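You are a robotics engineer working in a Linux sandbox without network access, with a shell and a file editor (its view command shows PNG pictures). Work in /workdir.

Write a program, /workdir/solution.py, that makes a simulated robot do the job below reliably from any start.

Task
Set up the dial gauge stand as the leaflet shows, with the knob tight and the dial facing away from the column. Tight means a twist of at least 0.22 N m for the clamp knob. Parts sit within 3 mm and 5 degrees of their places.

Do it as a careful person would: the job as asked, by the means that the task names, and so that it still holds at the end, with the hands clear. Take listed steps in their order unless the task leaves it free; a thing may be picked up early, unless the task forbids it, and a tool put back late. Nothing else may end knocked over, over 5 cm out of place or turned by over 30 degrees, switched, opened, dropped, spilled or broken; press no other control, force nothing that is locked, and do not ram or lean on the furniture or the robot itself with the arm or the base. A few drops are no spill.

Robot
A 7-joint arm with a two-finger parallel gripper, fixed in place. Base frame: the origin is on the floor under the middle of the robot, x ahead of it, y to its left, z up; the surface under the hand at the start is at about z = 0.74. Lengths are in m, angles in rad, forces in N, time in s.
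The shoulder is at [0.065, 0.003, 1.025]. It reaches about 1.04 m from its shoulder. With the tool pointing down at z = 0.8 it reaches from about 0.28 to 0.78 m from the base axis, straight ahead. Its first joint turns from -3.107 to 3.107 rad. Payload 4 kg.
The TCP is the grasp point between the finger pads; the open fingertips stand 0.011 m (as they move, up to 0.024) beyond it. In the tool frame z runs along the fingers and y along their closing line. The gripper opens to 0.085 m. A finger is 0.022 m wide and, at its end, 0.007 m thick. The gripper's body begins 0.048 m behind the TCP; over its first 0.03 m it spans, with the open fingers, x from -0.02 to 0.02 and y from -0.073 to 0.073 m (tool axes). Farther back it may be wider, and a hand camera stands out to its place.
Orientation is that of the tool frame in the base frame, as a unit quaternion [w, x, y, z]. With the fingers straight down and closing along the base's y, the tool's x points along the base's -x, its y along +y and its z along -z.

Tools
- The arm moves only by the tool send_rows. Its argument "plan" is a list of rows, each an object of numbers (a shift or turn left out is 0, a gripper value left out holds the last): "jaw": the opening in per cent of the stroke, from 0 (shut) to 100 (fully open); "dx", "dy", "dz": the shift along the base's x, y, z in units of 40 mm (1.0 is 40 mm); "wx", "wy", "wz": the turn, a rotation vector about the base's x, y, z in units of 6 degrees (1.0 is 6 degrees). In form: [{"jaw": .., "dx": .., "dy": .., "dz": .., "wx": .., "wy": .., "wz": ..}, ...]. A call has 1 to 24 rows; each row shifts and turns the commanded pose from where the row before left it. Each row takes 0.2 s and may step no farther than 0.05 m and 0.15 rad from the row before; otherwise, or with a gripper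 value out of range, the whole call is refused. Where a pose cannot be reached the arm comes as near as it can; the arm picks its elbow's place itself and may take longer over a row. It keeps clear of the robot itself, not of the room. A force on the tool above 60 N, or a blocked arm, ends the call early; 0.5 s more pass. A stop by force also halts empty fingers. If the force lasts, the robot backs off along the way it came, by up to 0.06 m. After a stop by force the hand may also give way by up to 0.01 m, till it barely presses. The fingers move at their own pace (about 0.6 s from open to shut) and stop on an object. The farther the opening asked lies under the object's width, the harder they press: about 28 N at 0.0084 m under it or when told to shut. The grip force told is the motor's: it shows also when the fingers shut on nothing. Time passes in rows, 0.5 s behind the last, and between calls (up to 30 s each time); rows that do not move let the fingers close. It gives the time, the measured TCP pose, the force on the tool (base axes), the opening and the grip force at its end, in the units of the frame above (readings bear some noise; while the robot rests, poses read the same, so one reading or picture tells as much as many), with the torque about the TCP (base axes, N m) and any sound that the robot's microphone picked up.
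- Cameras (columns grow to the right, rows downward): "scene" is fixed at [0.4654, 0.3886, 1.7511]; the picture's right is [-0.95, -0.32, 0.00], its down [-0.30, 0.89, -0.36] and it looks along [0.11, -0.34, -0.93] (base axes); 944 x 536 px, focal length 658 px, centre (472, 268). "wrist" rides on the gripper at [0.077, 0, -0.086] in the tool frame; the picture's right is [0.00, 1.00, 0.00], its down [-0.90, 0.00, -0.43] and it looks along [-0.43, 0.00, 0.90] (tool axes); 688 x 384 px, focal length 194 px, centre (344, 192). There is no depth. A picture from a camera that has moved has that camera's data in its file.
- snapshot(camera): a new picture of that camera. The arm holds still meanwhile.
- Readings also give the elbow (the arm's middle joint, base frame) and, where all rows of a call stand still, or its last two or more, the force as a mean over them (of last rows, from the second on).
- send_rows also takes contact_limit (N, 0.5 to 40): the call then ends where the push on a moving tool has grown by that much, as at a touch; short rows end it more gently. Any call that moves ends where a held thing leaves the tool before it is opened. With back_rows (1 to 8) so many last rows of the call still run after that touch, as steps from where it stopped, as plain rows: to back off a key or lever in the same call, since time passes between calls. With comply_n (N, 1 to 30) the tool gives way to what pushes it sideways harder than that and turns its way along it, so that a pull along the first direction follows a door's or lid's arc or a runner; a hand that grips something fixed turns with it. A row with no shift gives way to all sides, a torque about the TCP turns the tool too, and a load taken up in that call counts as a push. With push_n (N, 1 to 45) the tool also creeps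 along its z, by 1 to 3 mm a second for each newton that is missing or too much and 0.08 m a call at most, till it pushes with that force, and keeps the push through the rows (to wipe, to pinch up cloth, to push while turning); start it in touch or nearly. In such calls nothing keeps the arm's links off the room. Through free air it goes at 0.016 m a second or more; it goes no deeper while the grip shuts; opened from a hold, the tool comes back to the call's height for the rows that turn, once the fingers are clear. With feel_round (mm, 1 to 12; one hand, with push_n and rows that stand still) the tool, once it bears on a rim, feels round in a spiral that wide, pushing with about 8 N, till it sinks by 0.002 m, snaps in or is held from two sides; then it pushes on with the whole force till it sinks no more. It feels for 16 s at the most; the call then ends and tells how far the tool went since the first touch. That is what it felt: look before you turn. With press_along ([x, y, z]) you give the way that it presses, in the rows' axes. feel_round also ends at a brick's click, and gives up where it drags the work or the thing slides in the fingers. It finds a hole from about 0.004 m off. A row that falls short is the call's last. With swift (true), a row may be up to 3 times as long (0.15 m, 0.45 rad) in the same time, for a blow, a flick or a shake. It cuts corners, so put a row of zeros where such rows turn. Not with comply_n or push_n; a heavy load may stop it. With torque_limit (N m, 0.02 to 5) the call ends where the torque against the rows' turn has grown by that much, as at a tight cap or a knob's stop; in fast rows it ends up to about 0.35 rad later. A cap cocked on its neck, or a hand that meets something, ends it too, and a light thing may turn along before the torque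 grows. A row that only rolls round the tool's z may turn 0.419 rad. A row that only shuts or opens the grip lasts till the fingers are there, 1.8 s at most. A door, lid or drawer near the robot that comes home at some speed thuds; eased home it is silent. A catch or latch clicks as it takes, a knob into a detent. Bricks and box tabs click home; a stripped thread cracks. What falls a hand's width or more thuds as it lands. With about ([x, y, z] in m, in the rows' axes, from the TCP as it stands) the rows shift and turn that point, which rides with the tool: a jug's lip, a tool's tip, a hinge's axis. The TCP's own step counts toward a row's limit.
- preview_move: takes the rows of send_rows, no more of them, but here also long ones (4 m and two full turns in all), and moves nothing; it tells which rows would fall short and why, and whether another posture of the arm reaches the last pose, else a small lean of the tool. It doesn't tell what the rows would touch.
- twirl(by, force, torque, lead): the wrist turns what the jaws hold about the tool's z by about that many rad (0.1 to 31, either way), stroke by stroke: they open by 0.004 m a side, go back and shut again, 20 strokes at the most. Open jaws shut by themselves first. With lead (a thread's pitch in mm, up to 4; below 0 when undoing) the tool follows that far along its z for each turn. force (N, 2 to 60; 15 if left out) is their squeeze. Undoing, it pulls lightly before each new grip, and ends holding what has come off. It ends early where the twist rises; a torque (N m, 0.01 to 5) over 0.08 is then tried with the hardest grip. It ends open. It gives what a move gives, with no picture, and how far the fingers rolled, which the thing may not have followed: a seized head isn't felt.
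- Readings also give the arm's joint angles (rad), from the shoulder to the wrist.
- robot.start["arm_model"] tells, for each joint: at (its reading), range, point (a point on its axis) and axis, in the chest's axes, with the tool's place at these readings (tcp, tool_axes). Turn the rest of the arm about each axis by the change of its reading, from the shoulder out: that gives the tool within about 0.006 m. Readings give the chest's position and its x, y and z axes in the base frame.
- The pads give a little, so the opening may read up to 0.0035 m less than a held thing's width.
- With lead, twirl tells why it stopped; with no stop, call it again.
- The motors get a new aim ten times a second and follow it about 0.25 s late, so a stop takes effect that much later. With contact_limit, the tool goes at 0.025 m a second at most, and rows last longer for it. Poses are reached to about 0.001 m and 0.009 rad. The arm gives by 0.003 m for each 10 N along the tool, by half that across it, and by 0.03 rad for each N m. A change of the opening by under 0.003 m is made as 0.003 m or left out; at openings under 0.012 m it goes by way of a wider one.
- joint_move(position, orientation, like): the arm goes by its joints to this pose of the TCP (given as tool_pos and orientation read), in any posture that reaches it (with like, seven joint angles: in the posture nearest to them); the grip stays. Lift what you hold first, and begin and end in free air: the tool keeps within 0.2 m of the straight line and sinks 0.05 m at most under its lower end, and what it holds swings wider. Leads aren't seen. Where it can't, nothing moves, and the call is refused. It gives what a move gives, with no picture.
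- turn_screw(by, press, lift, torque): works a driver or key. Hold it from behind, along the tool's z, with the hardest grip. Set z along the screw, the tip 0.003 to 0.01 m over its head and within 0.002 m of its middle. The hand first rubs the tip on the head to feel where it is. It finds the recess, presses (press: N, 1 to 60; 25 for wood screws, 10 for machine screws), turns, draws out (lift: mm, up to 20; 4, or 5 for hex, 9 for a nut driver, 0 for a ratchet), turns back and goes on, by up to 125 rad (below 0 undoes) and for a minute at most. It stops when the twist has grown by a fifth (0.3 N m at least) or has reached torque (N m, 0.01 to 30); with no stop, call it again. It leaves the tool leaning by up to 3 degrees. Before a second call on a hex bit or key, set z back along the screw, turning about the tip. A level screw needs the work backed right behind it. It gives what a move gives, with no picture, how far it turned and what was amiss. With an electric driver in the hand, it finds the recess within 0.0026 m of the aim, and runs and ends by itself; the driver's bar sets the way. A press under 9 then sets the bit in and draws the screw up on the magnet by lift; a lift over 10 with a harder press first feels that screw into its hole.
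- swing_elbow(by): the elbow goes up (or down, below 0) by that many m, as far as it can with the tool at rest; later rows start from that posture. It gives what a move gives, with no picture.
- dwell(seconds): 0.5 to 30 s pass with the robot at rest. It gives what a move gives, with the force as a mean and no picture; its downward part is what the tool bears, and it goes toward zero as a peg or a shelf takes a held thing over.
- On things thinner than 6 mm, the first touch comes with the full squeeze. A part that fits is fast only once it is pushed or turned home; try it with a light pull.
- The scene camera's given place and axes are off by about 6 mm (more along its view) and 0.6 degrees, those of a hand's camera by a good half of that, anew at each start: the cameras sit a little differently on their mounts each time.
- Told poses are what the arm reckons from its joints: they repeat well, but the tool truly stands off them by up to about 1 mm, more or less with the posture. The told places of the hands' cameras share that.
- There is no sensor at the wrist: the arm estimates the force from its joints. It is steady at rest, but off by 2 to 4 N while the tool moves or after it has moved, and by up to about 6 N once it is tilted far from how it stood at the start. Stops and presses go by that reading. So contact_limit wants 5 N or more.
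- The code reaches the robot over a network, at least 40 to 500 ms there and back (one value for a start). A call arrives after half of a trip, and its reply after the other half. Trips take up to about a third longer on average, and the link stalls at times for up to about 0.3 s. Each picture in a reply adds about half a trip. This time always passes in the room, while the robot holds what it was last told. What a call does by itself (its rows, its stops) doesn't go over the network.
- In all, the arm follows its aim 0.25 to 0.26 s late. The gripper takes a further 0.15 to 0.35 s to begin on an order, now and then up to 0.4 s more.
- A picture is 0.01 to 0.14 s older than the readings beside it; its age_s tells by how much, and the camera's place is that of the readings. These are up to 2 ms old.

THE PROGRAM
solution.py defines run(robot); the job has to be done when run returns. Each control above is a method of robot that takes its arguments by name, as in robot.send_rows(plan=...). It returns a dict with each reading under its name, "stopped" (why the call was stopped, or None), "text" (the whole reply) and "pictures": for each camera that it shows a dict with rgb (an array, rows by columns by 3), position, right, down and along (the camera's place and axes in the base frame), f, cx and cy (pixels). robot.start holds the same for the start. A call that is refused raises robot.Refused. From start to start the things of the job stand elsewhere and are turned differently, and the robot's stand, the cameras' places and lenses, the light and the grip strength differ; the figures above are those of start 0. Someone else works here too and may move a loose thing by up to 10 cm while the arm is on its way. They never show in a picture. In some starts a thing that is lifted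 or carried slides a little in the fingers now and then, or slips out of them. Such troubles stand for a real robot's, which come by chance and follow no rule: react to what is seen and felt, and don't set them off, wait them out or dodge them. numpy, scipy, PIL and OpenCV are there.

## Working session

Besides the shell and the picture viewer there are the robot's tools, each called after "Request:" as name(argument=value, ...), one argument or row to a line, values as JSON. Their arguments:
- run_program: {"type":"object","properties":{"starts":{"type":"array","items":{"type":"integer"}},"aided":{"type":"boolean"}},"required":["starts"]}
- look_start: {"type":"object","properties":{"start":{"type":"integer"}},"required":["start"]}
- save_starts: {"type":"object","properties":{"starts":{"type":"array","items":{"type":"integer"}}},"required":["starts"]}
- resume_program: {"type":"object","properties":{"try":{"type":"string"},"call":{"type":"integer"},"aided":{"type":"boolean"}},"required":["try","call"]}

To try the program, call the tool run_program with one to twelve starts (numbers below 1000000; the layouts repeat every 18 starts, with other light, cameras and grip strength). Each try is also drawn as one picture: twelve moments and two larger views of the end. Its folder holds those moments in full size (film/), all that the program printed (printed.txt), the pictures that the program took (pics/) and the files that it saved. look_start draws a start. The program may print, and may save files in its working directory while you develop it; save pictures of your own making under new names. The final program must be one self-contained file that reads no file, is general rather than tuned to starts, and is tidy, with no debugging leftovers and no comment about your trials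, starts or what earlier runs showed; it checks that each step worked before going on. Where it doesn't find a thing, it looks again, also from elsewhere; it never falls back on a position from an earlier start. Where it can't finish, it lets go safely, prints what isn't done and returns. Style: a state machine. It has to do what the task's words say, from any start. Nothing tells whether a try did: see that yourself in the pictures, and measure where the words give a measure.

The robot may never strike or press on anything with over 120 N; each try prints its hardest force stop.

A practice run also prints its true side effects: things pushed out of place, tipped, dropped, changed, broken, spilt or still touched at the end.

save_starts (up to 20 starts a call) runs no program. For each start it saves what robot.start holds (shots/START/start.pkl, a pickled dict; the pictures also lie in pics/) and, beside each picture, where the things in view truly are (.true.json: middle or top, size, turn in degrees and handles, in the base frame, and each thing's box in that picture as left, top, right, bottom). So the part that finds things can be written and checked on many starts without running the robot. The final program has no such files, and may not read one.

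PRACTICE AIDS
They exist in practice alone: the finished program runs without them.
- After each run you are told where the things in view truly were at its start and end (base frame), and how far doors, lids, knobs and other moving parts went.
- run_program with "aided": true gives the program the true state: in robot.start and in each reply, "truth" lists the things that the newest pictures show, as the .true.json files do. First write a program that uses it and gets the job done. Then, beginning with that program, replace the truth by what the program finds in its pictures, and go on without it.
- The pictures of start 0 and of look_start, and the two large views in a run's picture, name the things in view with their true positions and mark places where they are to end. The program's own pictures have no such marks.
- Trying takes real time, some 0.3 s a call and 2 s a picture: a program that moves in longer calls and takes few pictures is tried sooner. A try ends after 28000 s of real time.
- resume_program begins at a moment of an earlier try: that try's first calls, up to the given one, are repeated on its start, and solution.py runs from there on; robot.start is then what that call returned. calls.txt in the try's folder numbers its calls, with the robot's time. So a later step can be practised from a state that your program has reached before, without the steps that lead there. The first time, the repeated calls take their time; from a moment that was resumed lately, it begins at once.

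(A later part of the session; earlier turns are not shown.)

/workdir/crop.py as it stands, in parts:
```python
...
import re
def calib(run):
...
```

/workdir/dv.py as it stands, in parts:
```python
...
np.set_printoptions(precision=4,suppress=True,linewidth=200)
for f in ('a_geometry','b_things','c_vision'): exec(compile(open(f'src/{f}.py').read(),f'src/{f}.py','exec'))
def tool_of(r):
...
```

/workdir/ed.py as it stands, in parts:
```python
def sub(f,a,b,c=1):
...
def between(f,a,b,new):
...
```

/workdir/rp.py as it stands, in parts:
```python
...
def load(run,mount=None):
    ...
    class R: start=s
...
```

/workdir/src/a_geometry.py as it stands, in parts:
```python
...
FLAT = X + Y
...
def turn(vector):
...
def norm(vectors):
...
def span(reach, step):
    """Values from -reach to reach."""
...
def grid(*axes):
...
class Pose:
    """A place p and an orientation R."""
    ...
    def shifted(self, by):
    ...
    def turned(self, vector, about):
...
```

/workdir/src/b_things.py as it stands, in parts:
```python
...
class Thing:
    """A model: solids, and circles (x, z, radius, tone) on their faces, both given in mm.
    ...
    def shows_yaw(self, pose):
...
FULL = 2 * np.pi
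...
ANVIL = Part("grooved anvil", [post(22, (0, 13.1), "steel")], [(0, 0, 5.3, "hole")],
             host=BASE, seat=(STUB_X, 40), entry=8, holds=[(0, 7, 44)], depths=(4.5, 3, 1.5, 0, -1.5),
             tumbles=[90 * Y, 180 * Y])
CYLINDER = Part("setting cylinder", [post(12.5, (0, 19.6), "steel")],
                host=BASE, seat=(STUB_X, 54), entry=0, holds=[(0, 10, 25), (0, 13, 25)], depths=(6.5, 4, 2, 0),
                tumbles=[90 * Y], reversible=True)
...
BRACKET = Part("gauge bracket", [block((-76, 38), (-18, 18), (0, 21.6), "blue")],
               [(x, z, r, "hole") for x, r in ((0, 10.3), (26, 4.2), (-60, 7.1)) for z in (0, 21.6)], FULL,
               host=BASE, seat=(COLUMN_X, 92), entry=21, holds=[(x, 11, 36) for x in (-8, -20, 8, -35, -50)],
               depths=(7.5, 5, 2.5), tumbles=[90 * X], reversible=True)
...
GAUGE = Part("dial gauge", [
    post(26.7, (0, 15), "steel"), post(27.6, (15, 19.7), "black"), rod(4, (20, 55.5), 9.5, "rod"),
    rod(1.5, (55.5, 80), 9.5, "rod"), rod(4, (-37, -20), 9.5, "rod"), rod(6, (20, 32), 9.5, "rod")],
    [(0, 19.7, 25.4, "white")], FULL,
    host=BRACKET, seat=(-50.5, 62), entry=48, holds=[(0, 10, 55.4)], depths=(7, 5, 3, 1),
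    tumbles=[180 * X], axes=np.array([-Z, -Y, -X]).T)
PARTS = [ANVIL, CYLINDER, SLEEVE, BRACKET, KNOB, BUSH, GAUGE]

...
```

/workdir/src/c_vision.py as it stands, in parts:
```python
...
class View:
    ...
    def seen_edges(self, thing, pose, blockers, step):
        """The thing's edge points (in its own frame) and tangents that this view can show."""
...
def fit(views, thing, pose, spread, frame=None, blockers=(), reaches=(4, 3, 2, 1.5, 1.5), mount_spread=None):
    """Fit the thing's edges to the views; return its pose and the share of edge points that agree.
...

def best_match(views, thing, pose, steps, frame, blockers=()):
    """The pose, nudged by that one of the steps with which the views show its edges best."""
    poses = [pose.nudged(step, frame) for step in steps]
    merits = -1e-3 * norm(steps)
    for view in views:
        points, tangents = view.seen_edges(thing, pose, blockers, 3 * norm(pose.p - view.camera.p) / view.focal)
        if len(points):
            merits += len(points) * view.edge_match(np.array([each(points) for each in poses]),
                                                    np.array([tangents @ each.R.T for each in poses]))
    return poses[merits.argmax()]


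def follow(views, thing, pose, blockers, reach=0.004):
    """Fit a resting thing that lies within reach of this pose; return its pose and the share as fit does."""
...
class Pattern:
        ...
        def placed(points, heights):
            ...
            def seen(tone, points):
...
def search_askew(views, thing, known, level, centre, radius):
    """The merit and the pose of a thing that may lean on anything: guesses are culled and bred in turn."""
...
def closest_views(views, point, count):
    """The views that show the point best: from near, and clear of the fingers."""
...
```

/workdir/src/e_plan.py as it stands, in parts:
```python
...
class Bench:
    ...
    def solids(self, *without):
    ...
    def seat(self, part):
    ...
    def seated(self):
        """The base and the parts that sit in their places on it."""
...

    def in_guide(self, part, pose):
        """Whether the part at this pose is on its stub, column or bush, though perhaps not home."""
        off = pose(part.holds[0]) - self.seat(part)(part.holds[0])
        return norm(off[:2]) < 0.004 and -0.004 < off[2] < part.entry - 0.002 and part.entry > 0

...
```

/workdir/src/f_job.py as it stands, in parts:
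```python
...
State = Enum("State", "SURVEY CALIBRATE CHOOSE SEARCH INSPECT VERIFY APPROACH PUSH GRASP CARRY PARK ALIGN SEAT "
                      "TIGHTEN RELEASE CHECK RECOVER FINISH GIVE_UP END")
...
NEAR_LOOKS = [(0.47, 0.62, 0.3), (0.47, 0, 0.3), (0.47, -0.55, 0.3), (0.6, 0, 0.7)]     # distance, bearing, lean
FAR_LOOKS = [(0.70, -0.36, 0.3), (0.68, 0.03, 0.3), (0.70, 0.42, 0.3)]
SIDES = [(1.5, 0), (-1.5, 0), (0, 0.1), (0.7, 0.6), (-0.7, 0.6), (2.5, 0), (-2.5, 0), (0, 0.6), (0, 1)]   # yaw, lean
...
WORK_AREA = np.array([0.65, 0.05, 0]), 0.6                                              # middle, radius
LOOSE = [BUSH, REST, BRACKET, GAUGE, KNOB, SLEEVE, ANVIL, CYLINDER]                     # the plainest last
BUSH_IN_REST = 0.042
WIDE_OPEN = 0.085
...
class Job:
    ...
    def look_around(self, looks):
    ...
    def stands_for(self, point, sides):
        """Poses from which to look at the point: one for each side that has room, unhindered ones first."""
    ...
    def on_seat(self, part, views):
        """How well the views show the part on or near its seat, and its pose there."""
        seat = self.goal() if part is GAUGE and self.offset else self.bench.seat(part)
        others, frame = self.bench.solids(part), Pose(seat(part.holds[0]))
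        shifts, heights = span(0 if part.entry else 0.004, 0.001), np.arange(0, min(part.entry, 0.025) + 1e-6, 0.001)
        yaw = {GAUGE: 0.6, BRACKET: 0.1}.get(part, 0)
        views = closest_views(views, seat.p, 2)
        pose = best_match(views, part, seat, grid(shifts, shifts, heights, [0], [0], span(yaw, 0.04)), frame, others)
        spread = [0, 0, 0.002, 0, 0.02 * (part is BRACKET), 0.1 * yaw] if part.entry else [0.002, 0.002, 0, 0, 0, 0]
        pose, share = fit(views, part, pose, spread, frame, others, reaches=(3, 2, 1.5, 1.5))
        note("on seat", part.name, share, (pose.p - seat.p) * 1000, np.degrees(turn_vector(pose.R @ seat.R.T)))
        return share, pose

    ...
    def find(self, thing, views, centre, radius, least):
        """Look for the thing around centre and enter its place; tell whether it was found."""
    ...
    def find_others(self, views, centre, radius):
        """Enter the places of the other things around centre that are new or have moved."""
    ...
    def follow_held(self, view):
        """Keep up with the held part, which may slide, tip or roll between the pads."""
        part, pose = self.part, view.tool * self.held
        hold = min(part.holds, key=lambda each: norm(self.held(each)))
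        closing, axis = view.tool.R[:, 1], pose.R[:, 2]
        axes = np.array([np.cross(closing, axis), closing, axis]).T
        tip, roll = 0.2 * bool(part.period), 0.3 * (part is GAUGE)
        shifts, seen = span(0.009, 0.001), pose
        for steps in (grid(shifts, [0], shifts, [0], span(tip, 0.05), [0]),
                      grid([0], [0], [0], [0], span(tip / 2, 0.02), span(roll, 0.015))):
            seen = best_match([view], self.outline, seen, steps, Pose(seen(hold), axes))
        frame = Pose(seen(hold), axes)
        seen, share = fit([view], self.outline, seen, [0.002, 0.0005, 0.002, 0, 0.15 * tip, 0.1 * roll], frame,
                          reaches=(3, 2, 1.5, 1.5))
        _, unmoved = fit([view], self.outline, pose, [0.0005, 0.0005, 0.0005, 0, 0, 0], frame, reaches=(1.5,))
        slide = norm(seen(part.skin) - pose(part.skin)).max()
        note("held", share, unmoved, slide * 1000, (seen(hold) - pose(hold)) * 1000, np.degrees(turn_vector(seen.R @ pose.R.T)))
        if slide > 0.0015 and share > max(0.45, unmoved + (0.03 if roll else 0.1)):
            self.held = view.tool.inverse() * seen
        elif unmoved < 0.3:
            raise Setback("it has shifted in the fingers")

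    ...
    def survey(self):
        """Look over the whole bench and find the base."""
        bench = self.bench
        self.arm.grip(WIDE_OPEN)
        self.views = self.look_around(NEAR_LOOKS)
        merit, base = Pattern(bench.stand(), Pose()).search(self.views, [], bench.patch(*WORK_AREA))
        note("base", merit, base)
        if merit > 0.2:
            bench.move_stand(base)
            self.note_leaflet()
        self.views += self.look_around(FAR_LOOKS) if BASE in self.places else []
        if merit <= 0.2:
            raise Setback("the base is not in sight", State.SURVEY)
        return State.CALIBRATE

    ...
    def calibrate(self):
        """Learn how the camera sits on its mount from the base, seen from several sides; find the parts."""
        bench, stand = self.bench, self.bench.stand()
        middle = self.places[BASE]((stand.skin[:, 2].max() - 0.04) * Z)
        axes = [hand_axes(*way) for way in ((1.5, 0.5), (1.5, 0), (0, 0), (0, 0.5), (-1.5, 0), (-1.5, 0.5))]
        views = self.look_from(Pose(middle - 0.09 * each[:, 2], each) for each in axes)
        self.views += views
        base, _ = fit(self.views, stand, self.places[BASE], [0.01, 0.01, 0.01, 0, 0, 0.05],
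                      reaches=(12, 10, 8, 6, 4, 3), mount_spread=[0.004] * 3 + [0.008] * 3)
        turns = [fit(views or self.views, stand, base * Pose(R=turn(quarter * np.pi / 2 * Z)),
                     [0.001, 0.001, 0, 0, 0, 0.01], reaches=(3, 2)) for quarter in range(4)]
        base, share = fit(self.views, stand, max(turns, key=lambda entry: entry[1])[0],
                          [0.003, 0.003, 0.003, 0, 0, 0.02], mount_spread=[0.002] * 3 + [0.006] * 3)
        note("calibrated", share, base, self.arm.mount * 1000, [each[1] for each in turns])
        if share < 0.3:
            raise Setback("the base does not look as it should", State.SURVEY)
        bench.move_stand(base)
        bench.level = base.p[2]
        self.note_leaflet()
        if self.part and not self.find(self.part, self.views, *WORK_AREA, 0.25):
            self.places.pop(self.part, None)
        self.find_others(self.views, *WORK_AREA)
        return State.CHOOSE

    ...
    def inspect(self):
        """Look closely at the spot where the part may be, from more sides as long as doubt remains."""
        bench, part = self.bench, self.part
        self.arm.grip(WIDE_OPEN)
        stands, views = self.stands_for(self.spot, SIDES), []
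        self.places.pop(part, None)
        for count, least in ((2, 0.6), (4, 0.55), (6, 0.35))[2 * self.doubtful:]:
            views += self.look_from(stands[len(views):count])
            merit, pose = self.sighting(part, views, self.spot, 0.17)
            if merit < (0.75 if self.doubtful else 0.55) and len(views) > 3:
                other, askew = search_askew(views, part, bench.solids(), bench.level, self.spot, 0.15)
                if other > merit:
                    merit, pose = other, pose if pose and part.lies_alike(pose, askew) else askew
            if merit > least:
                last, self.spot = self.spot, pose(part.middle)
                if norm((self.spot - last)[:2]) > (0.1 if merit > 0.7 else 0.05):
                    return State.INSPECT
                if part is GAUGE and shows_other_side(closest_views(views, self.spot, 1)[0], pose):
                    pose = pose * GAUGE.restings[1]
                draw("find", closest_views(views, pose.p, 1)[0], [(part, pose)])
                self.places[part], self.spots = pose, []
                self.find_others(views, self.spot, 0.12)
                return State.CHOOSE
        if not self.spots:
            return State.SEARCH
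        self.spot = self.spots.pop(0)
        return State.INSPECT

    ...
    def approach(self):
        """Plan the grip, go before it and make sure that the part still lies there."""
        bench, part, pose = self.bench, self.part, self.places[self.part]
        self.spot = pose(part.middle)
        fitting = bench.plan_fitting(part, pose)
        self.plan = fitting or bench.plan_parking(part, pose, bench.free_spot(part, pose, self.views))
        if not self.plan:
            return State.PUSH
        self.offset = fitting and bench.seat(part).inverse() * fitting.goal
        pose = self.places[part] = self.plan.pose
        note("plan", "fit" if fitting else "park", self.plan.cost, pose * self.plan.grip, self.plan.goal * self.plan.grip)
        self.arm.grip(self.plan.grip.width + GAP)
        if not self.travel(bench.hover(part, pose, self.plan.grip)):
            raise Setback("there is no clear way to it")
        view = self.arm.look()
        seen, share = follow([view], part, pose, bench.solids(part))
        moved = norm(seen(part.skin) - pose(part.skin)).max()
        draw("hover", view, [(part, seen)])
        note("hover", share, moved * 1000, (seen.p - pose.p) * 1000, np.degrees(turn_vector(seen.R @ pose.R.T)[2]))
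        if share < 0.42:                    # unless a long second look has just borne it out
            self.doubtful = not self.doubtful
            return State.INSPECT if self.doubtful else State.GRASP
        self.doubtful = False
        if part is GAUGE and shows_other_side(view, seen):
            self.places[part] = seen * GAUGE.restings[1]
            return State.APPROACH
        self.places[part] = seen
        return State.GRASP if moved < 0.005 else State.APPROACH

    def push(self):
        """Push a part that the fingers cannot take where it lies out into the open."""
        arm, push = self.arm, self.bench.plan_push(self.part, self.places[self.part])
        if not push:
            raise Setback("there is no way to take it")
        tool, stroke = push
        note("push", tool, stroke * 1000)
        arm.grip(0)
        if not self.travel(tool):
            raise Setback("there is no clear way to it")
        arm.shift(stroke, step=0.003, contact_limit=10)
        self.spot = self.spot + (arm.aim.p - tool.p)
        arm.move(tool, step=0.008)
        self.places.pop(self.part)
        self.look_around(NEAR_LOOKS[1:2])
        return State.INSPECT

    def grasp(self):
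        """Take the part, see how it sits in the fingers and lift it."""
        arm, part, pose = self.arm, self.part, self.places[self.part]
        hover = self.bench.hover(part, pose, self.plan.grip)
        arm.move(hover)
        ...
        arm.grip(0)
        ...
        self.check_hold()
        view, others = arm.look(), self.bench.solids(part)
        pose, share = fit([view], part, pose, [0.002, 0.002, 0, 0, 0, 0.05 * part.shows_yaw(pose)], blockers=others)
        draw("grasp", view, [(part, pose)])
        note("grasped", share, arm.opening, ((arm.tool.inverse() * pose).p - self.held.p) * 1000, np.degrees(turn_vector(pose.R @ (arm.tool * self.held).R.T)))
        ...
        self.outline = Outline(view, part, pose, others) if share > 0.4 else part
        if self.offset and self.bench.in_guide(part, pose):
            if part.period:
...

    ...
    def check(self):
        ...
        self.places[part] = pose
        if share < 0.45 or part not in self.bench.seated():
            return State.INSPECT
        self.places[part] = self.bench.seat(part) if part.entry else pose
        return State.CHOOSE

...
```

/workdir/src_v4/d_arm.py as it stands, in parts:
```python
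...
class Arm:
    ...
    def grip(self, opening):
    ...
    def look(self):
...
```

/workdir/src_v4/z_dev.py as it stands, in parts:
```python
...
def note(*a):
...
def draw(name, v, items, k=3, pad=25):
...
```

```bash
cd /workdir; cat > t_stem.py <<'E'
from rp import *
from crop import calib
import re
STEM=Thing('stem',GAUGE.solids[2:],period=FULL)
def P(l):
    out=[]
    for p,x,z in re.findall(r'P\[([^|]*)\|x \[([^\]]*)\] z \[([^\]]*)\]',l):
        p,x,z=(np.array(e.split(),float) for e in (p,x,z)); out.append(Pose(p,Rotation.from_matrix(np.array([x,np.cross(z,x),z]).T).as_matrix()))
    return out
for d in sorted(glob.glob('runs/02[13]_*')):
    run=d.split('/')[1]
    if not os.path.exists(d+'/rec.pkl'): continue
    m,b=calib(run); a,V,C=load(run,m); pose=None; part=None
    for l in open(d+'/log.txt'):
        if 'sight dial' in l and 'P[' in l and float(l.split()[4])>.3: pose=P(l)[0]
        if 'STATE APPROACH' in l: part=l.split()[-1]
        if ' hover ' in l and part=='gauge' and pose is not None and abs(pose.R[2,2])>.99:
            v=V[int(l.split()[0])](); row=[]
            pose=Pose(pose.p,turn(np.arctan2(pose.R[1,0],pose.R[0,0])*Z)@np.diag([1,1,1] if pose.R[2,2]>0 else [1,-1,-1]))
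            for off in (0,.4,-.6,1.7,np.pi):
                q,sh=follow([v],GAUGE,pose.turned(off*Z,pose.p),[])
                body=GAUGE.placed(q)[:2]
                n=len(v.seen_edges(STEM,q,body,0.002)[0])
                s=fit([v],STEM,q,[1e-4]*3+[0]*3,blockers=body,reaches=(1.5,))[1]
                row.append('%.2f/%.2f(%d)'%(sh,s,n))
            print(run,l.split()[0],*row,flush=True)
E
python t_stem.py
```

```text
021_start36 194 0.86/0.57(83) 0.72/0.18(83) 0.70/0.16(84) 0.79/0.08(46) 0.76/0.21(63)
021_start36 214 0.75/0.58(58) 0.67/0.18(47) 0.66/0.18(49) 0.60/0.15(94) 0.61/0.21(95)
021_start36 265 0.91/0.76(84) 0.73/0.22(83) 0.70/0.14(86) 0.78/0.15(54) 0.82/0.26(53)
021_start37 249 0.71/0.52(64) 0.64/0.22(65) 0.69/0.29(52) 0.67/0.30(63) 0.62/0.25(97)
021_start37 274 0.63/0.57(55) 0.57/0.32(63) 0.58/0.31(58) 0.55/0.30(97) 0.53/0.21(98)
021_start39 189 0.78/0.43(74) 0.74/0.20(74) 0.73/0.12(64) 0.72/0.14(86) 0.70/0.17(97)
021_start39 244 0.77/0.85(68) 0.66/0.53(38) 0.61/0.35(87) 0.56/0.20(92) 0.60/0.32(91)
021_start39 260 0.00/0.00(0) 0.00/0.00(0) 0.36/0.31(61) 0.00/0.00(0) 0.00/0.00(0)
021_start40 174 0.75/0.56(37) 0.67/0.17(55) 0.58/0.05(83) 0.61/0.20(93) 0.61/0.18(88)
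021_start40 190 0.04/0.09(24) 0.03/0.00(22) 0.03/0.02(53) 0.02/0.00(12) 0.07/0.13(97)
021_start40 215 0.39/0.41(74) 0.32/0.08(75) 0.31/0.03(63) 0.33/0.12(86) 0.31/0.12(97)
021_start40 231 0.00/0.00(28) 0.00/0.00(6) 0.00/0.00(0) 0.00/0.00(0) 0.00/0.00(0)
021_start41 244 0.48/0.59(72) 0.39/0.11(73) 0.41/0.09(56) 0.38/0.17(85) 0.37/0.13(99)
021_start44 280 0.72/0.70(73) 0.58/0.12(73) 0.65/0.11(38) 0.65/0.07(38) 0.55/0.10(96)
021_start45 272 0.76/0.75(57) 0.65/0.23(63) 0.62/0.15(62) 0.57/0.01(85) 0.59/0.16(98)
021_start45 292 0.69/0.57(88) 0.52/0.25(87) 0.43/0.06(88) 0.59/0.37(87) 0.51/0.21(86)
021_start45 302 0.70/0.59(87) 0.54/0.25(87) 0.42/0.07(87) 0.60/0.42(86) 0.49/0.19(86)
021_start47 254 0.74/0.71(64) 0.64/0.20(64) 0.66/0.17(48) 0.64/0.25(79) 0.58/0.16(96)
021_start47 281 0.66/0.57(49) 0.59/0.43(63) 0.58/0.15(51) 0.55/0.23(89) 0.54/0.24(98)
023_start54 153 0.90/0.71(83) 0.75/0.26(83) 0.75/0.27(84) 0.81/0.32(61) 0.87/0.36(42)
023_start54 204 0.81/0.66(74) 0.68/0.16(74) 0.66/0.09(78) 0.66/0.05(77) 0.64/0.10(97)
023_start55 174 0.71/0.45(73) 0.66/0.13(72) 0.72/0.26(41) 0.67/0.15(58) 0.63/0.22(98)
023_start56 154 0.90/0.77(84) 0.75/0.28(84) 0.68/0.09(86) 0.70/0.12(85) 0.74/0.27(86)
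023_start57 177 0.86/0.83(76) 0.69/0.12(76) 0.73/0.17(64) 0.70/0.16(84) 0.69/0.21(97)
023_start57 194 0.83/0.62(76) 0.71/0.13(75) 0.75/0.15(63) 0.72/0.19(86) 0.70/0.19(97)
023_start58 174 0.90/0.61(44) 0.87/0.42(38) 0.72/0.13(71) 0.75/0.28(85) 0.74/0.24(85)
023_start58 195 0.70/0.71(58) 0.62/0.22(62) 0.60/0.28(62) 0.56/0.13(90) 0.60/0.31(98)
023_start59 155 0.78/0.62(72) 0.67/0.12(73) 0.69/0.14(60) 0.66/0.13(84) 0.66/0.21(98)
023_start60 175 0.62/0.13(68) 0.64/0.27(70) 0.65/0.38(72) 0.61/0.24(83) 0.55/0.07(98)
023_start60 189 0.87/0.75(53) 0.84/0.35(36) 0.68/0.03(84) 0.70/0.15(88) 0.69/0.12(88)
023_start60 210 0.75/0.58(74) 0.63/0.12(74) 0.66/0.11(61) 0.63/0.02(77) 0.62/0.15(97)
023_start61 209 0.75/0.60(75) 0.64/0.09(78) 0.64/0.03(64) 0.63/0.02(73) 0.63/0.13(97)
023_start62 153 0.80/0.63(74) 0.66/0.08(73) 0.74/0.10(38) 0.70/0.07(59) 0.66/0.12(97)
023_start63 154 0.78/0.79(56) 0.62/0.09(62) 0.63/0.17(66) 0.57/0.02(85) 0.60/0.14(97)
023_start64 171 0.67/0.69(56) 0.55/0.13(63) 0.56/0.15(56) 0.53/0.08(83) 0.53/0.20(97)
023_start64 195 0.01/0.01(100) 0.02/0.04(101) 0.01/0.01(108) 0.00/0.00(48) 0.01/0.02(56)
023_start65 177 0.80/0.81(65) 0.66/0.22(64) 0.69/0.17(48) 0.67/0.26(77) 0.59/0.12(97)
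```

```bash
cd /workdir; cat ed.py; cp -r src src_v5; cat > /tmp/e1.py <<'E'
import sys; sys.path.insert(0,'/workdir')
from ed import *
J='f_job'
sub(J,'''        stands, views = self.stands_for(self.spot, SIDES), []
        self.places.pop(part, None)
''','''        stands, views = self.stands_for(self.spot, SIDES), []
''')
sub(J,'search_askew(views, part, bench.solids(), bench.level','search_askew(views, part, bench.solids(part), bench.level')
sub(J,'''        self.places.pop(self.part)
        self.look_around''','''        self.look_around''')
sub(J,'''            self.places.pop(part, None)
            self.held = self.resume = None''','''            self.places[part] = self.bench.seat(part).shifted(0.005 * Z)    # till it is found: it may have dropped in
            self.held = self.resume = None''')
between(J,'''        yaw = {GAUGE: 0.6, BRACKET: 0.1}''','''        note("on seat"''','''        yaw = {GAUGE: 1.6, BRACKET: 0.1}.get(part, 0)
        views = closest_views(views, seat.p, 2)
        pose = best_match(views, part, seat, grid(shifts, shifts, heights, [0], [0], span(yaw, 0.04)), frame, others)
        pose, share = fit(views, part, pose, PLAY.get(part, [0, 0, 0.002, 0, 0, 0]), frame, others,
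                          reaches=(4, 3, 2, 1.5, 1, 1) if part is GAUGE else (3, 2, 1.5, 1.5))
        if part.entry:                      # its guide centres it
            pose = pose.shifted((frame.p - pose(part.holds[0])) * FLAT)
''')
sub(J,'''BUSH_IN_REST = 0.042''','''PLAY = {CYLINDER: [0.002, 0.002, 0, 0, 0, 0], BRACKET: [0, 0, 0.002, 0, 0.02, 0.01],    # how a part may be off its seat,
        GAUGE: [0.002, 0.002, 0.002, 0, 0, 0.06]}                                       # where not just in height
BUSH_IN_REST = 0.042''')
sub(J,'''        _, unmoved = fit([view], self.outline, pose, [0.0005, 0.0005, 0.0005, 0, 0, 0], frame, reaches=(1.5,))
''','''        unmoved = agreement(view, self.outline, pose)
''')
sub(J,'''        moved = norm(seen(part.skin) - pose(part.skin)).max()
        draw("hover"''','''        moved = norm(seen(part.skin) - pose(part.skin)).max()
        if part is GAUGE and not bench.in_guide(part, seen):        # its round body looks the same at any turn
            share = min(share, agreement(view, STEM, seen, bench.solids(part) + part.placed(seen)[:2]))
        draw("hover"''')
sub(J,'''        view, others = arm.look(), self.bench.solids(part)
        pose, share = fit([view], part, pose, [0.002, 0.002, 0, 0, 0, 0.05 * part.shows_yaw(pose)], blockers=others)
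''','''        view, others, guided = arm.look(), self.bench.solids(part), self.bench.in_guide(part, pose)
        pose, share = fit([view], part, pose, [0.002, 0.002, 0, 0, 0, 0 if guided else 0.05 * part.shows_yaw(pose)],
                          blockers=others)
''')
sub(J,'if self.offset and self.bench.in_guide(part, pose):','if self.offset and guided:')
sub(J,'''        if share < 0.45 or part not in self.bench.seated():
            return State.INSPECT
        self.places[part] = self.bench.seat(part) if part.entry else pose
        return State.CHOOSE''','''        if share < (0.45 if part in self.bench.seated() else 0.7):
            return State.INSPECT
        if part.entry and part in self.bench.seated():
            self.places[part] = self.bench.seat(part)
        return State.CHOOSE''')
sub('b_things','''PARTS = [ANVIL''','''STEM = Thing("the gauge's stem and cap", GAUGE.solids[2:])
PARTS = [ANVIL''')
sub('c_vision','''def best_match(''','''def agreement(view, thing, pose, blockers=()):
    """The share of the thing's edge points that the view shows where this pose has them."""
    return fit([view], thing, pose, [0.0005, 0.0005, 0.0005, 0, 0, 0], Pose(pose.p), blockers, reaches=(1.5,))[1]


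def best_match(''')
E
python /tmp/e1.py; diff -r src src_v5 | head -120
```

```text
def sub(f,a,b,c=1):
    f='/workdir/src/'+f+'.py'; s=open(f).read(); assert a in s,(f,a); open(f,'w').write(s.replace(a,b) if c==0 else s.replace(a,b,c))
def between(f,a,b,new):
    f='/workdir/src/'+f+'.py'; s=open(f).read(); i=s.index(a); j=s.index(b,i) if b else len(s); open(f,'w').write(s[:i]+new+s[j:])
diff -r src/b_things.py src_v5/b_things.py
104d103
< STEM = Thing("the gauge's stem and cap", GAUGE.solids[2:])
diff -r src/c_vision.py src_v5/c_vision.py
162,166d161
< def agreement(view, thing, pose, blockers=()):
<     """The share of the thing's edge points that the view shows where this pose has them."""
<     return fit([view], thing, pose, [0.0005, 0.0005, 0.0005, 0, 0, 0], Pose(pose.p), blockers, reaches=(1.5,))[1]
< 
< 
diff -r src/f_job.py src_v5/f_job.py
13,14d12
< PLAY = {CYLINDER: [0.002, 0.002, 0, 0, 0, 0], BRACKET: [0, 0, 0.002, 0, 0.02, 0.01],    # how a part may be off its seat,
<         GAUGE: [0.002, 0.002, 0.002, 0, 0, 0.06]}                                       # where not just in height
114c112
<         yaw = {GAUGE: 1.6, BRACKET: 0.1}.get(part, 0)
---
>         yaw = {GAUGE: 0.6, BRACKET: 0.1}.get(part, 0)
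117,120c115,116
<         pose, share = fit(views, part, pose, PLAY.get(part, [0, 0, 0.002, 0, 0, 0]), frame, others,
<                           reaches=(4, 3, 2, 1.5, 1, 1) if part is GAUGE else (3, 2, 1.5, 1.5))
<         if part.entry:                      # its guide centres it
<             pose = pose.shifted((frame.p - pose(part.holds[0])) * FLAT)
---
>         spread = [0, 0, 0.002, 0, 0.02 * (part is BRACKET), 0.1 * yaw] if part.entry else [0.002, 0.002, 0, 0, 0, 0]
>         pose, share = fit(views, part, pose, spread, frame, others, reaches=(3, 2, 1.5, 1.5))
202c198
<         unmoved = agreement(view, self.outline, pose)
---
>         _, unmoved = fit([view], self.outline, pose, [0.0005, 0.0005, 0.0005, 0, 0, 0], frame, reaches=(1.5,))
283a280
>         self.places.pop(part, None)
288c285
<                 other, askew = search_askew(views, part, bench.solids(part), bench.level, self.spot, 0.15)
---
>                 other, askew = search_askew(views, part, bench.solids(), bench.level, self.spot, 0.15)
331,332d327
<         if part is GAUGE and not bench.in_guide(part, seen):        # its round body looks the same at any turn
<             share = min(share, agreement(view, STEM, seen, bench.solids(part) + part.placed(seen)[:2]))
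357a353
>         self.places.pop(self.part)
372,374c368,369
<         view, others, guided = arm.look(), self.bench.solids(part), self.bench.in_guide(part, pose)
<         pose, share = fit([view], part, pose, [0.002, 0.002, 0, 0, 0, 0 if guided else 0.05 * part.shows_yaw(pose)],
<                           blockers=others)
---
>         view, others = arm.look(), self.bench.solids(part)
>         pose, share = fit([view], part, pose, [0.002, 0.002, 0, 0, 0, 0.05 * part.shows_yaw(pose)], blockers=others)
379c374
<         if self.offset and guided:
---
>         if self.offset and self.bench.in_guide(part, pose):
482c477
<         if share < (0.45 if part in self.bench.seated() else 0.7):
---
>         if share < 0.45 or part not in self.bench.seated():
484,485c479
<         if part.entry and part in self.bench.seated():
<             self.places[part] = self.bench.seat(part)
---
>         self.places[part] = self.bench.seat(part) if part.entry else pose
502c496
<             self.places[part] = self.bench.seat(part).shifted(0.005 * Z)    # till it is found: it may have dropped in
---
>             self.places.pop(part, None)
```

```bash
cd /workdir; cat > /tmp/e2.py <<'E'
import sys; sys.path.insert(0,'/workdir')
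from ed import *
J='f_job'
sub(J,'''            self.places[part] = self.bench.seat(part).shifted(0.005 * Z)    # till it is found: it may have dropped in
''','''            self.bench.lose(part)
''')
sub(J,'''        if self.part and not self.find(self.part, self.views, *WORK_AREA, 0.25):
            self.places.pop(self.part, None)
        self.find_others(self.views, *WORK_AREA)
        return State.CHOOSE''','''        missing = self.part and not self.find(self.part, self.views, *WORK_AREA, 0.25)
        self.find_others(self.views, *WORK_AREA)
        return State.SEARCH if missing else State.CHOOSE''')
sub(J,'''        self.arm.grip(WIDE_OPEN)
        self.views = self.look_around(NEAR_LOOKS + FAR_LOOKS)
''','''        self.bench.lose(self.part)
        self.arm.grip(WIDE_OPEN)
        self.views = self.look_around(NEAR_LOOKS + FAR_LOOKS)
''')
sub('e_plan','''    def in_guide(''','''    def lose(self, part):
        """Till a missing part is found, keep clear of its seat: it may have dropped in there."""
        self.places[part] = self.seat(part).shifted(0.005 * Z)

    def in_guide(''')
E
python /tmp/e2.py; python build.py dev; cat build.py; awk '{print $1}' /tmp/mem.log | sort -n | tail -1; free -m; ps aux | grep -v grep | grep -i "mem.log\|sleep" | head
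```

```text
import sys,glob,re
mode=sys.argv[1]
src=''.join(open(f).read() for f in sorted(glob.glob('/workdir/src/[a-y]_*.py')))
if mode=='final':
    src=''.join(l for l in src.splitlines(True) if not re.match(r'\s*(note|draw)\(',l))
else:
    dev=open('/workdir/src/z_dev.py').read()
    if len(sys.argv)>3: dev=dev.replace('REPLAY = None','REPLAY = (%r, %d)'%('/workdir/runs/'+sys.argv[2],int(sys.argv[3])))
    import os
    dev=dev.replace('DROP = {}','DROP = dict(%s)'%os.environ.get('DROP',''))
    src+=dev
    if mode=='exp': src+=open('/workdir/exp.py').read()
    if mode=='replay':
        import os,shutil; shutil.rmtree('/tmp/rp',ignore_errors=True); os.makedirs('/tmp/rp')
        exec(compile(src.replace('OUT = "."','OUT = "/tmp/rp"'),'solution','exec'),globals()); run(None); sys.exit()
open('/workdir/solution.py','w').write(src); compile(src,'s','exec')
2631
               total        used        free      shared  buff/cache   available
Mem:            3984         375        2848          13         995        3609
Swap:              0           0           0
agent     7326  0.0  0.1   5392  4140 ?        S    11:38   0:00 bash -c for i in $(seq 400); do free -m | awk "/Mem/{print \$3}"; sleep 5; done
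agent     9190  0.0  0.0   7696  3312 ?        S    12:06   0:00 sleep 5
```

Request:
run_program(
  starts=[66,67,68,69,70,71,72,73,74,75,76,77],
)

```text
start 66: the program ran to its end; ended at 553 s after 193 calls; force stops 0; side effects: none; picture: runs/024_start66/film.png
truly, at the start (base frame, m): grooved anvil middle [0.487, 0.177, 0.747], turned 150.0 degrees; setting cylinder middle [0.57, 0.113, 0.75], turned -111.0 degrees; height sleeve middle [0.776, -0.122, 0.766], turned 5.0 degrees; gauge bracket middle [0.663, 0.186, 0.751], turned -94.0 degrees; flanged bush middle [0.683, -0.109, 0.796], turned -115.0 degrees; dial gauge middle [0.754, -0.302, 0.75], turned -72.0 degrees; clamp knob middle [0.551, -0.095, 0.751], turned 125.0 degrees
truly, at the end (base frame, m): grooved anvil middle [0.653, 0.04, 0.787], turned 121.0 degrees; setting cylinder middle [0.653, 0.04, 0.804], turned -125.0 degrees; height sleeve middle [0.713, 0.04, 0.806], turned 20.0 degrees; gauge bracket middle [0.694, 0.041, 0.843], turned -91.0 degrees; flanged bush middle [0.653, 0.041, 0.848], turned -102.0 degrees; dial gauge middle [0.653, 0.041, 0.873], turned -90.0 degrees; clamp knob middle [0.713, 0.04, 0.865], turned 20.0 degrees; granite stand base middle [0.685, 0.04, 0.8], turned -90.0 degrees; gauge rest middle [0.67, -0.137, 0.767], turned -115.0 degrees; gauge stand leaflet middle [0.934, 0.092, 0.873], turned -94.0 degrees
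The stand is set up.

start 67: the program ran to its end; ended at 932 s after 310 calls; force stops 0; side effects: none; picture: runs/024_start67/film.png
truly, at the start (base frame, m): grooved anvil middle [0.582, 0.154, 0.747], turned 73.0 degrees; setting cylinder middle [0.695, 0.112, 0.75], turned 37.0 degrees; height sleeve middle [0.48, -0.043, 0.766], turned 167.0 degrees; gauge bracket middle [0.691, 0.261, 0.751], turned -71.0 degrees; flanged bush middle [0.727, -0.205, 0.796], turned -89.0 degrees; dial gauge middle [0.541, -0.21, 0.75], turned 126.0 degrees; clamp knob middle [0.546, 0.003, 0.751], turned 81.0 degrees
truly, at the end (base frame, m): grooved anvil middle [0.653, -0.01, 0.787], turned 58.0 degrees; setting cylinder middle [0.654, -0.01, 0.804], turned 22.0 degrees; height sleeve middle [0.713, -0.01, 0.806], turned 169.0 degrees; gauge bracket middle [0.694, -0.01, 0.843], turned -90.0 degrees; flanged bush middle [0.653, -0.01, 0.848], turned -125.0 degrees; dial gauge middle [0.653, -0.01, 0.873], turned -90.0 degrees; clamp knob middle [0.713, -0.01, 0.865], turned -59.0 degrees; granite stand base middle [0.685, -0.01, 0.8], turned -90.0 degrees; gauge stand leaflet middle [0.931, 0.035, 0.873], turned -91.0 degrees; gauge rest middle [0.728, -0.235, 0.767], turned -89.0 degrees
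The stand is set up.

start 68: the program ran to its end; ended at 613 s after 195 calls; force stops 0; side effects: none; picture: runs/024_start68/film.png
truly, at the start (base frame, m): grooved anvil middle [0.489, 0.42, 0.747], turned 164.0 degrees; setting cylinder middle [0.694, 0.481, 0.75], turned -96.0 degrees; height sleeve middle [0.664, 0.312, 0.766], turned -43.0 degrees; gauge bracket middle [0.785, 0.457, 0.751], turned 131.0 degrees; flanged bush middle [0.667, -0.107, 0.796], turned -76.0 degrees; dial gauge middle [0.568, 0.105, 0.75], turned 127.0 degrees; clamp knob middle [0.693, -0.048, 0.751], turned -179.0 degrees; granite stand base middle [0.685, 0.14, 0.8], turned -90.0 degrees
truly, at the end (base frame, m): grooved anvil middle [0.653, 0.14, 0.787], turned 120.0 degrees; setting cylinder middle [0.653, 0.14, 0.804], turned -154.0 degrees; height sleeve middle [0.713, 0.14, 0.806], turned -73.0 degrees; gauge bracket middle [0.694, 0.14, 0.843], turned -90.0 degrees; flanged bush middle [0.653, 0.14, 0.848], turned -61.0 degrees; dial gauge middle [0.653, 0.14, 0.873], turned -90.0 degrees; clamp knob middle [0.713, 0.14, 0.865], turned 35.0 degrees; granite stand base middle [0.685, 0.14, 0.8], turned -90.0 degrees; gauge stand leaflet middle [0.924, 0.102, 0.873], turned -79.0 degrees; gauge rest middle [0.674, -0.136, 0.767], turned -76.0 degrees
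The stand is set up.

start 69: the program ran to its end; ended at 550 s after 171 calls; force stops 0; side effects: none; picture: runs/024_start69/film.png
truly, at the start (base frame, m): grooved anvil middle [0.775, 0.134, 0.747], turned 13.0 degrees; setting cylinder middle [0.655, -0.03, 0.75], turned 121.0 degrees; height sleeve middle [0.595, -0.015, 0.766], turned 166.0 degrees; gauge bracket middle [0.61, 0.173, 0.751], turned -157.0 degrees; flanged bush middle [0.756, -0.393, 0.796], turned -121.0 degrees; dial gauge middle [0.582, -0.343, 0.75], turned 139.0 degrees; clamp knob middle [0.438, -0.119, 0.751], turned 124.0 degrees; granite stand base middle [0.685, -0.16, 0.8], turned -90.0 degrees
truly, at the end (base frame, m): grooved anvil middle [0.653, -0.16, 0.787], turned -2.0 degrees; setting cylinder middle [0.653, -0.16, 0.804], turned 121.0 degrees; height sleeve middle [0.713, -0.16, 0.806], turned 166.0 degrees; gauge bracket middle [0.694, -0.16, 0.843], turned -90.0 degrees; flanged bush middle [0.653, -0.16, 0.848], turned -90.0 degrees; dial gauge middle [0.653, -0.159, 0.873], turned -90.0 degrees; clamp knob middle [0.713, -0.16, 0.865], turned 24.0 degrees; granite stand base middle [0.685, -0.16, 0.8], turned -90.0 degrees; gauge stand leaflet middle [0.924, -0.173, 0.873], turned -87.0 degrees; gauge rest middle [0.741, -0.419, 0.767], turned -121.0 degrees
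The stand is set up.

start 70: the program ran to its end; ended at 575 s after 171 calls; force stops 0; side effects: none; picture: runs/024_start70/film.png
truly, at the start (base frame, m): grooved anvil middle [0.783, 0.366, 0.747], turned -126.0 degrees; setting cylinder middle [0.582, 0.291, 0.75], turned -19.0 degrees; height sleeve middle [0.681, 0.241, 0.766], turned 86.0 degrees; gauge bracket middle [0.564, 0.15, 0.751], turned -124.0 degrees; flanged bush middle [0.74, -0.058, 0.796], turned -116.0 degrees; dial gauge middle [0.655, -0.263, 0.75], turned -54.0 degrees; clamp knob middle [0.616, 0.04, 0.751], turned 114.0 degrees; gauge rest middle [0.726, -0.085, 0.767], turned -116.0 degrees; granite stand base middle [0.735, 0.09, 0.8], turned -90.0 degrees
truly, at the end (base frame, m): grooved anvil middle [0.703, 0.09, 0.787], turned 176.0 degrees; setting cylinder middle [0.703, 0.09, 0.804], turned -49.0 degrees; height sleeve middle [0.763, 0.091, 0.806], turned 71.0 degrees; gauge bracket middle [0.744, 0.09, 0.843], turned -90.0 degrees; flanged bush middle [0.703, 0.09, 0.848], turned -116.0 degrees; dial gauge middle [0.703, 0.09, 0.873], turned -90.0 degrees; clamp knob middle [0.763, 0.09, 0.865], turned -3.0 degrees; granite stand base middle [0.735, 0.09, 0.8], turned -90.0 degrees; gauge rest middle [0.726, -0.085, 0.767], turned -117.0 degrees; gauge stand leaflet middle [0.974, 0.182, 0.873], turned -93.0 degrees
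The stand is set up.

start 71: the program ran to its end; ended at 553 s after 173 calls; force stops 0; side effects: none; picture: runs/024_start71/film.png
truly, at the start (base frame, m): grooved anvil middle [0.658, 0.28, 0.747], turned 104.0 degrees; setting cylinder middle [0.467, 0.386, 0.75], turned -129.0 degrees; height sleeve middle [0.541, 0.26, 0.766], turned -59.0 degrees; gauge bracket middle [0.779, 0.442, 0.751], turned -19.0 degrees; flanged bush middle [0.733, -0.084, 0.796], turned -77.0 degrees; dial gauge middle [0.599, 0.002, 0.75], turned 19.0 degrees; clamp knob middle [0.684, -0.017, 0.751], turned -106.0 degrees; gauge rest middle [0.74, -0.114, 0.767], turned -77.0 degrees
truly, at the end (base frame, m): grooved anvil middle [0.653, 0.14, 0.787], turned 77.0 degrees; setting cylinder middle [0.654, 0.141, 0.804], turned -174.0 degrees; height sleeve middle [0.713, 0.14, 0.806], turned -89.0 degrees; gauge bracket middle [0.694, 0.14, 0.843], turned -90.0 degrees; flanged bush middle [0.653, 0.141, 0.848], turned -75.0 degrees; dial gauge middle [0.653, 0.141, 0.873], turned -91.0 degrees; clamp knob middle [0.713, 0.14, 0.865], turned 131.0 degrees; granite stand base middle [0.685, 0.14, 0.8], turned -90.0 degrees; gauge stand leaflet middle [0.934, 0.086, 0.873], turned -99.0 degrees; gauge rest middle [0.74, -0.114, 0.767], turned -77.0 degrees
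The stand is set up.

start 72: the program ran to its end; ended at 546 s after 187 calls; force stops 0; side effects: none; picture: runs/024_start72/film.png
truly, at the start (base frame, m): grooved anvil middle [0.456, 0.227, 0.747], turned -89.0 degrees; setting cylinder middle [0.659, 0.384, 0.75], turned 163.0 degrees; height sleeve middle [0.599, -0.047, 0.766], turned -42.0 degrees; gauge bracket middle [0.666, 0.253, 0.751], turned 171.0 degrees; flanged bush middle [0.663, -0.118, 0.796], turned -59.0 degrees; dial gauge middle [0.793, -0.063, 0.75], turned 180.0 degrees; clamp knob middle [0.503, -0.032, 0.751], turned 143.0 degrees; granite stand base middle [0.685, 0.09, 0.8], turned -90.0 degrees; gauge rest middle [0.679, -0.144, 0.767], turned -59.0 degrees
truly, at the end (base frame, m): grooved anvil middle [0.653, 0.09, 0.787], turned -119.0 degrees; setting cylinder middle [0.654, 0.09, 0.804], turned 134.0 degrees; height sleeve middle [0.713, 0.09, 0.806], turned -42.0 degrees; gauge bracket middle [0.694, 0.09, 0.843], turned -90.0 degrees; flanged bush middle [0.653, 0.09, 0.848], turned -45.0 degrees; dial gauge middle [0.653, 0.09, 0.873], turned -90.0 degrees; clamp knob middle [0.713, 0.09, 0.865], turned 22.0 degrees; granite stand base middle [0.685, 0.09, 0.8], turned -90.0 degrees; gauge rest middle [0.679, -0.144, 0.767], turned -59.0 degrees; gauge stand leaflet middle [0.962, 0.105, 0.873], turned -92.0 degrees
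The stand is set up.

start 73: the program ran to its end; ended at 725 s after 264 calls; force stops 0; side effects: none; picture: runs/024_start73/film.png
truly, at the start (base frame, m): grooved anvil middle [0.588, -0.075, 0.747], turned -8.0 degrees; setting cylinder middle [0.533, 0.081, 0.75], turned -95.0 degrees; height sleeve middle [0.628, 0.214, 0.766], turned 84.0 degrees; gauge bracket middle [0.691, 0.269, 0.751], turned 12.0 degrees; flanged bush middle [0.741, -0.157, 0.796], turned -86.0 degrees; dial gauge middle [0.622, -0.164, 0.75], turned -72.0 degrees; clamp knob middle [0.67, -0.098, 0.751], turned -89.0 degrees
truly, at the end (base frame, m): grooved anvil middle [0.653, 0.04, 0.787], turned 10.0 degrees; setting cylinder middle [0.655, 0.04, 0.804], turned -110.0 degrees; height sleeve middle [0.713, 0.04, 0.806], turned 69.0 degrees; gauge bracket middle [0.694, 0.04, 0.843], turned -90.0 degrees; flanged bush middle [0.653, 0.04, 0.848], turned 10.0 degrees; dial gauge middle [0.653, 0.04, 0.873], turned -90.0 degrees; clamp knob middle [0.713, 0.04, 0.865], turned 153.0 degrees; granite stand base middle [0.685, 0.04, 0.8], turned -90.0 degrees; gauge stand leaflet middle [0.919, 0.154, 0.873], turned -79.0 degrees; gauge rest middle [0.743, -0.187, 0.767], turned -86.0 degrees
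The stand is set up.

start 74: the program ran to its end; ended at 584 s after 172 calls; force stops 0; side effects: none; picture: runs/024_start74/film.png
truly, at the start (base frame, m): grooved anvil middle [0.678, 0.183, 0.747], turned -27.0 degrees; setting cylinder middle [0.79, 0.156, 0.75], turned 85.0 degrees; height sleeve middle [0.55, -0.008, 0.766], turned -138.0 degrees; gauge bracket middle [0.532, 0.168, 0.751], turned -125.0 degrees; flanged bush middle [0.708, -0.13, 0.796], turned -89.0 degrees; dial gauge middle [0.772, -0.295, 0.75], turned 35.0 degrees; clamp knob middle [0.523, -0.161, 0.751], turned 146.0 degrees; granite stand base middle [0.685, -0.01, 0.8], turned -90.0 degrees; gauge rest middle [0.708, -0.16, 0.767], turned -89.0 degrees
truly, at the end (base frame, m): grooved anvil middle [0.653, -0.01, 0.787], turned -41.0 degrees; setting cylinder middle [0.653, -0.01, 0.804], turned 70.0 degrees; height sleeve middle [0.713, -0.01, 0.806], turned -138.0 degrees; gauge bracket middle [0.694, -0.01, 0.843], turned -90.0 degrees; flanged bush middle [0.653, -0.009, 0.848], turned -75.0 degrees; dial gauge middle [0.653, -0.009, 0.873], turned -90.0 degrees; clamp knob middle [0.713, -0.01, 0.865], turned 39.0 degrees; granite stand base middle [0.685, -0.01, 0.8], turned -90.0 degrees; gauge rest middle [0.708, -0.16, 0.767], turned -89.0 degrees; gauge stand leaflet middle [0.968, 0.019, 0.873], turned -91.0 degrees
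The stand is set up.

start 75: the program ran to its end; ended at 586 s after 193 calls; force stops 0; side effects: none; picture: runs/024_start75/film.png
truly, at the start (base frame, m): grooved anvil middle [0.54, 0.304, 0.747], turned -58.0 degrees; setting cylinder middle [0.675, 0.283, 0.75], turned -139.0 degrees; height sleeve middle [0.635, 0.022, 0.766], turned 23.0 degrees; gauge bracket middle [0.655, 0.427, 0.751], turned 143.0 degrees; flanged bush middle [0.72, -0.079, 0.796], turned -88.0 degrees; dial gauge middle [0.508, -0.099, 0.75], turned -100.0 degrees; clamp knob middle [0.793, -0.021, 0.751], turned -125.0 degrees; gauge rest middle [0.721, -0.109, 0.767], turned -88.0 degrees; granite stand base middle [0.685, 0.14, 0.8], turned -90.0 degrees
truly, at the end (base frame, m): grooved anvil middle [0.653, 0.141, 0.787], turned -88.0 degrees; setting cylinder middle [0.654, 0.14, 0.804], turned -169.0 degrees; height sleeve middle [0.713, 0.14, 0.806], turned 23.0 degrees; gauge bracket middle [0.694, 0.14, 0.843], turned -90.0 degrees; flanged bush middle [0.653, 0.14, 0.848], turned -88.0 degrees; dial gauge middle [0.653, 0.14, 0.873], turned -90.0 degrees; clamp knob middle [0.713, 0.14, 0.865], turned 65.0 degrees; granite stand base middle [0.685, 0.14, 0.8], turned -90.0 degrees; gauge stand leaflet middle [0.941, 0.182, 0.873], turned -88.0 degrees; gauge rest middle [0.721, -0.109, 0.767], turned -88.0 degrees
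The stand is set up.

start 76: the program ran to its end; ended at 681 s after 215 calls; force stops 0; side effects: none; picture: runs/024_start76/film.png
truly, at the start (base frame, m): grooved anvil middle [0.608, 0.263, 0.747], turned -126.0 degrees; setting cylinder middle [0.57, 0.2, 0.75], turned -65.0 degrees; height sleeve middle [0.556, -0.098, 0.766], turned -24.0 degrees; gauge bracket middle [0.744, 0.257, 0.751], turned -41.0 degrees; flanged bush middle [0.755, -0.109, 0.796], turned -79.0 degrees; dial gauge middle [0.581, 0.03, 0.75], turned -15.0 degrees; clamp knob middle [0.8, 0.093, 0.751], turned -147.0 degrees; gauge rest middle [0.761, -0.138, 0.767], turned -79.0 degrees; granite stand base middle [0.685, 0.04, 0.8], turned -90.0 degrees
truly, at the end (base frame, m): grooved anvil middle [0.653, 0.04, 0.787], turned -156.0 degrees; setting cylinder middle [0.654, 0.041, 0.804], turned -80.0 degrees; height sleeve middle [0.713, 0.04, 0.806], turned -9.0 degrees; gauge bracket middle [0.694, 0.04, 0.843], turned -90.0 degrees; flanged bush middle [0.653, 0.041, 0.848], turned -65.0 degrees; dial gauge middle [0.653, 0.041, 0.873], turned -90.0 degrees; clamp knob middle [0.713, 0.04, 0.865], turned 153.0 degrees; granite stand base middle [0.685, 0.04, 0.8], turned -90.0 degrees; gauge rest middle [0.761, -0.138, 0.767], turned -79.0 degrees; gauge stand leaflet middle [0.946, 0.029, 0.873], turned -90.0 degrees
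The stand is set up.

start 77: the program ran to its end; ended at 637 s after 229 calls; force stops 0; side effects: none; picture: runs/024_start77/film.png
truly, at the start (base frame, m): grooved anvil middle [0.701, 0.345, 0.747], turned 94.0 degrees; setting cylinder middle [0.709, 0.285, 0.75], turned 118.0 degrees; height sleeve middle [0.514, 0.098, 0.766], turned -48.0 degrees; gauge bracket middle [0.616, 0.324, 0.751], turned -22.0 degrees; flanged bush middle [0.741, -0.133, 0.796], turned -64.0 degrees; dial gauge middle [0.635, -0.209, 0.75], turned -61.0 degrees; clamp knob middle [0.551, -0.07, 0.751], turned 118.0 degrees; granite stand base middle [0.685, 0.09, 0.8], turned -90.0 degrees; gauge rest middle [0.754, -0.16, 0.767], turned -64.0 degrees
truly, at the end (base frame, m): grooved anvil middle [0.653, 0.09, 0.787], turned 64.0 degrees; setting cylinder middle [0.653, 0.09, 0.804], turned 86.0 degrees; height sleeve middle [0.713, 0.09, 0.806], turned -57.0 degrees; gauge bracket middle [0.694, 0.09, 0.843], turned -90.0 degrees; flanged bush middle [0.653, 0.09, 0.848], turned -47.0 degrees; dial gauge middle [0.653, 0.09, 0.873], turned -90.0 degrees; clamp knob middle [0.713, 0.09, 0.865], turned 19.0 degrees; granite stand base middle [0.685, 0.09, 0.8], turned -90.0 degrees; gauge stand leaflet middle [0.942, 0.047, 0.873], turned -89.0 degrees; gauge rest middle [0.754, -0.16, 0.767], turned -64.0 degrees
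The stand is set up.
```

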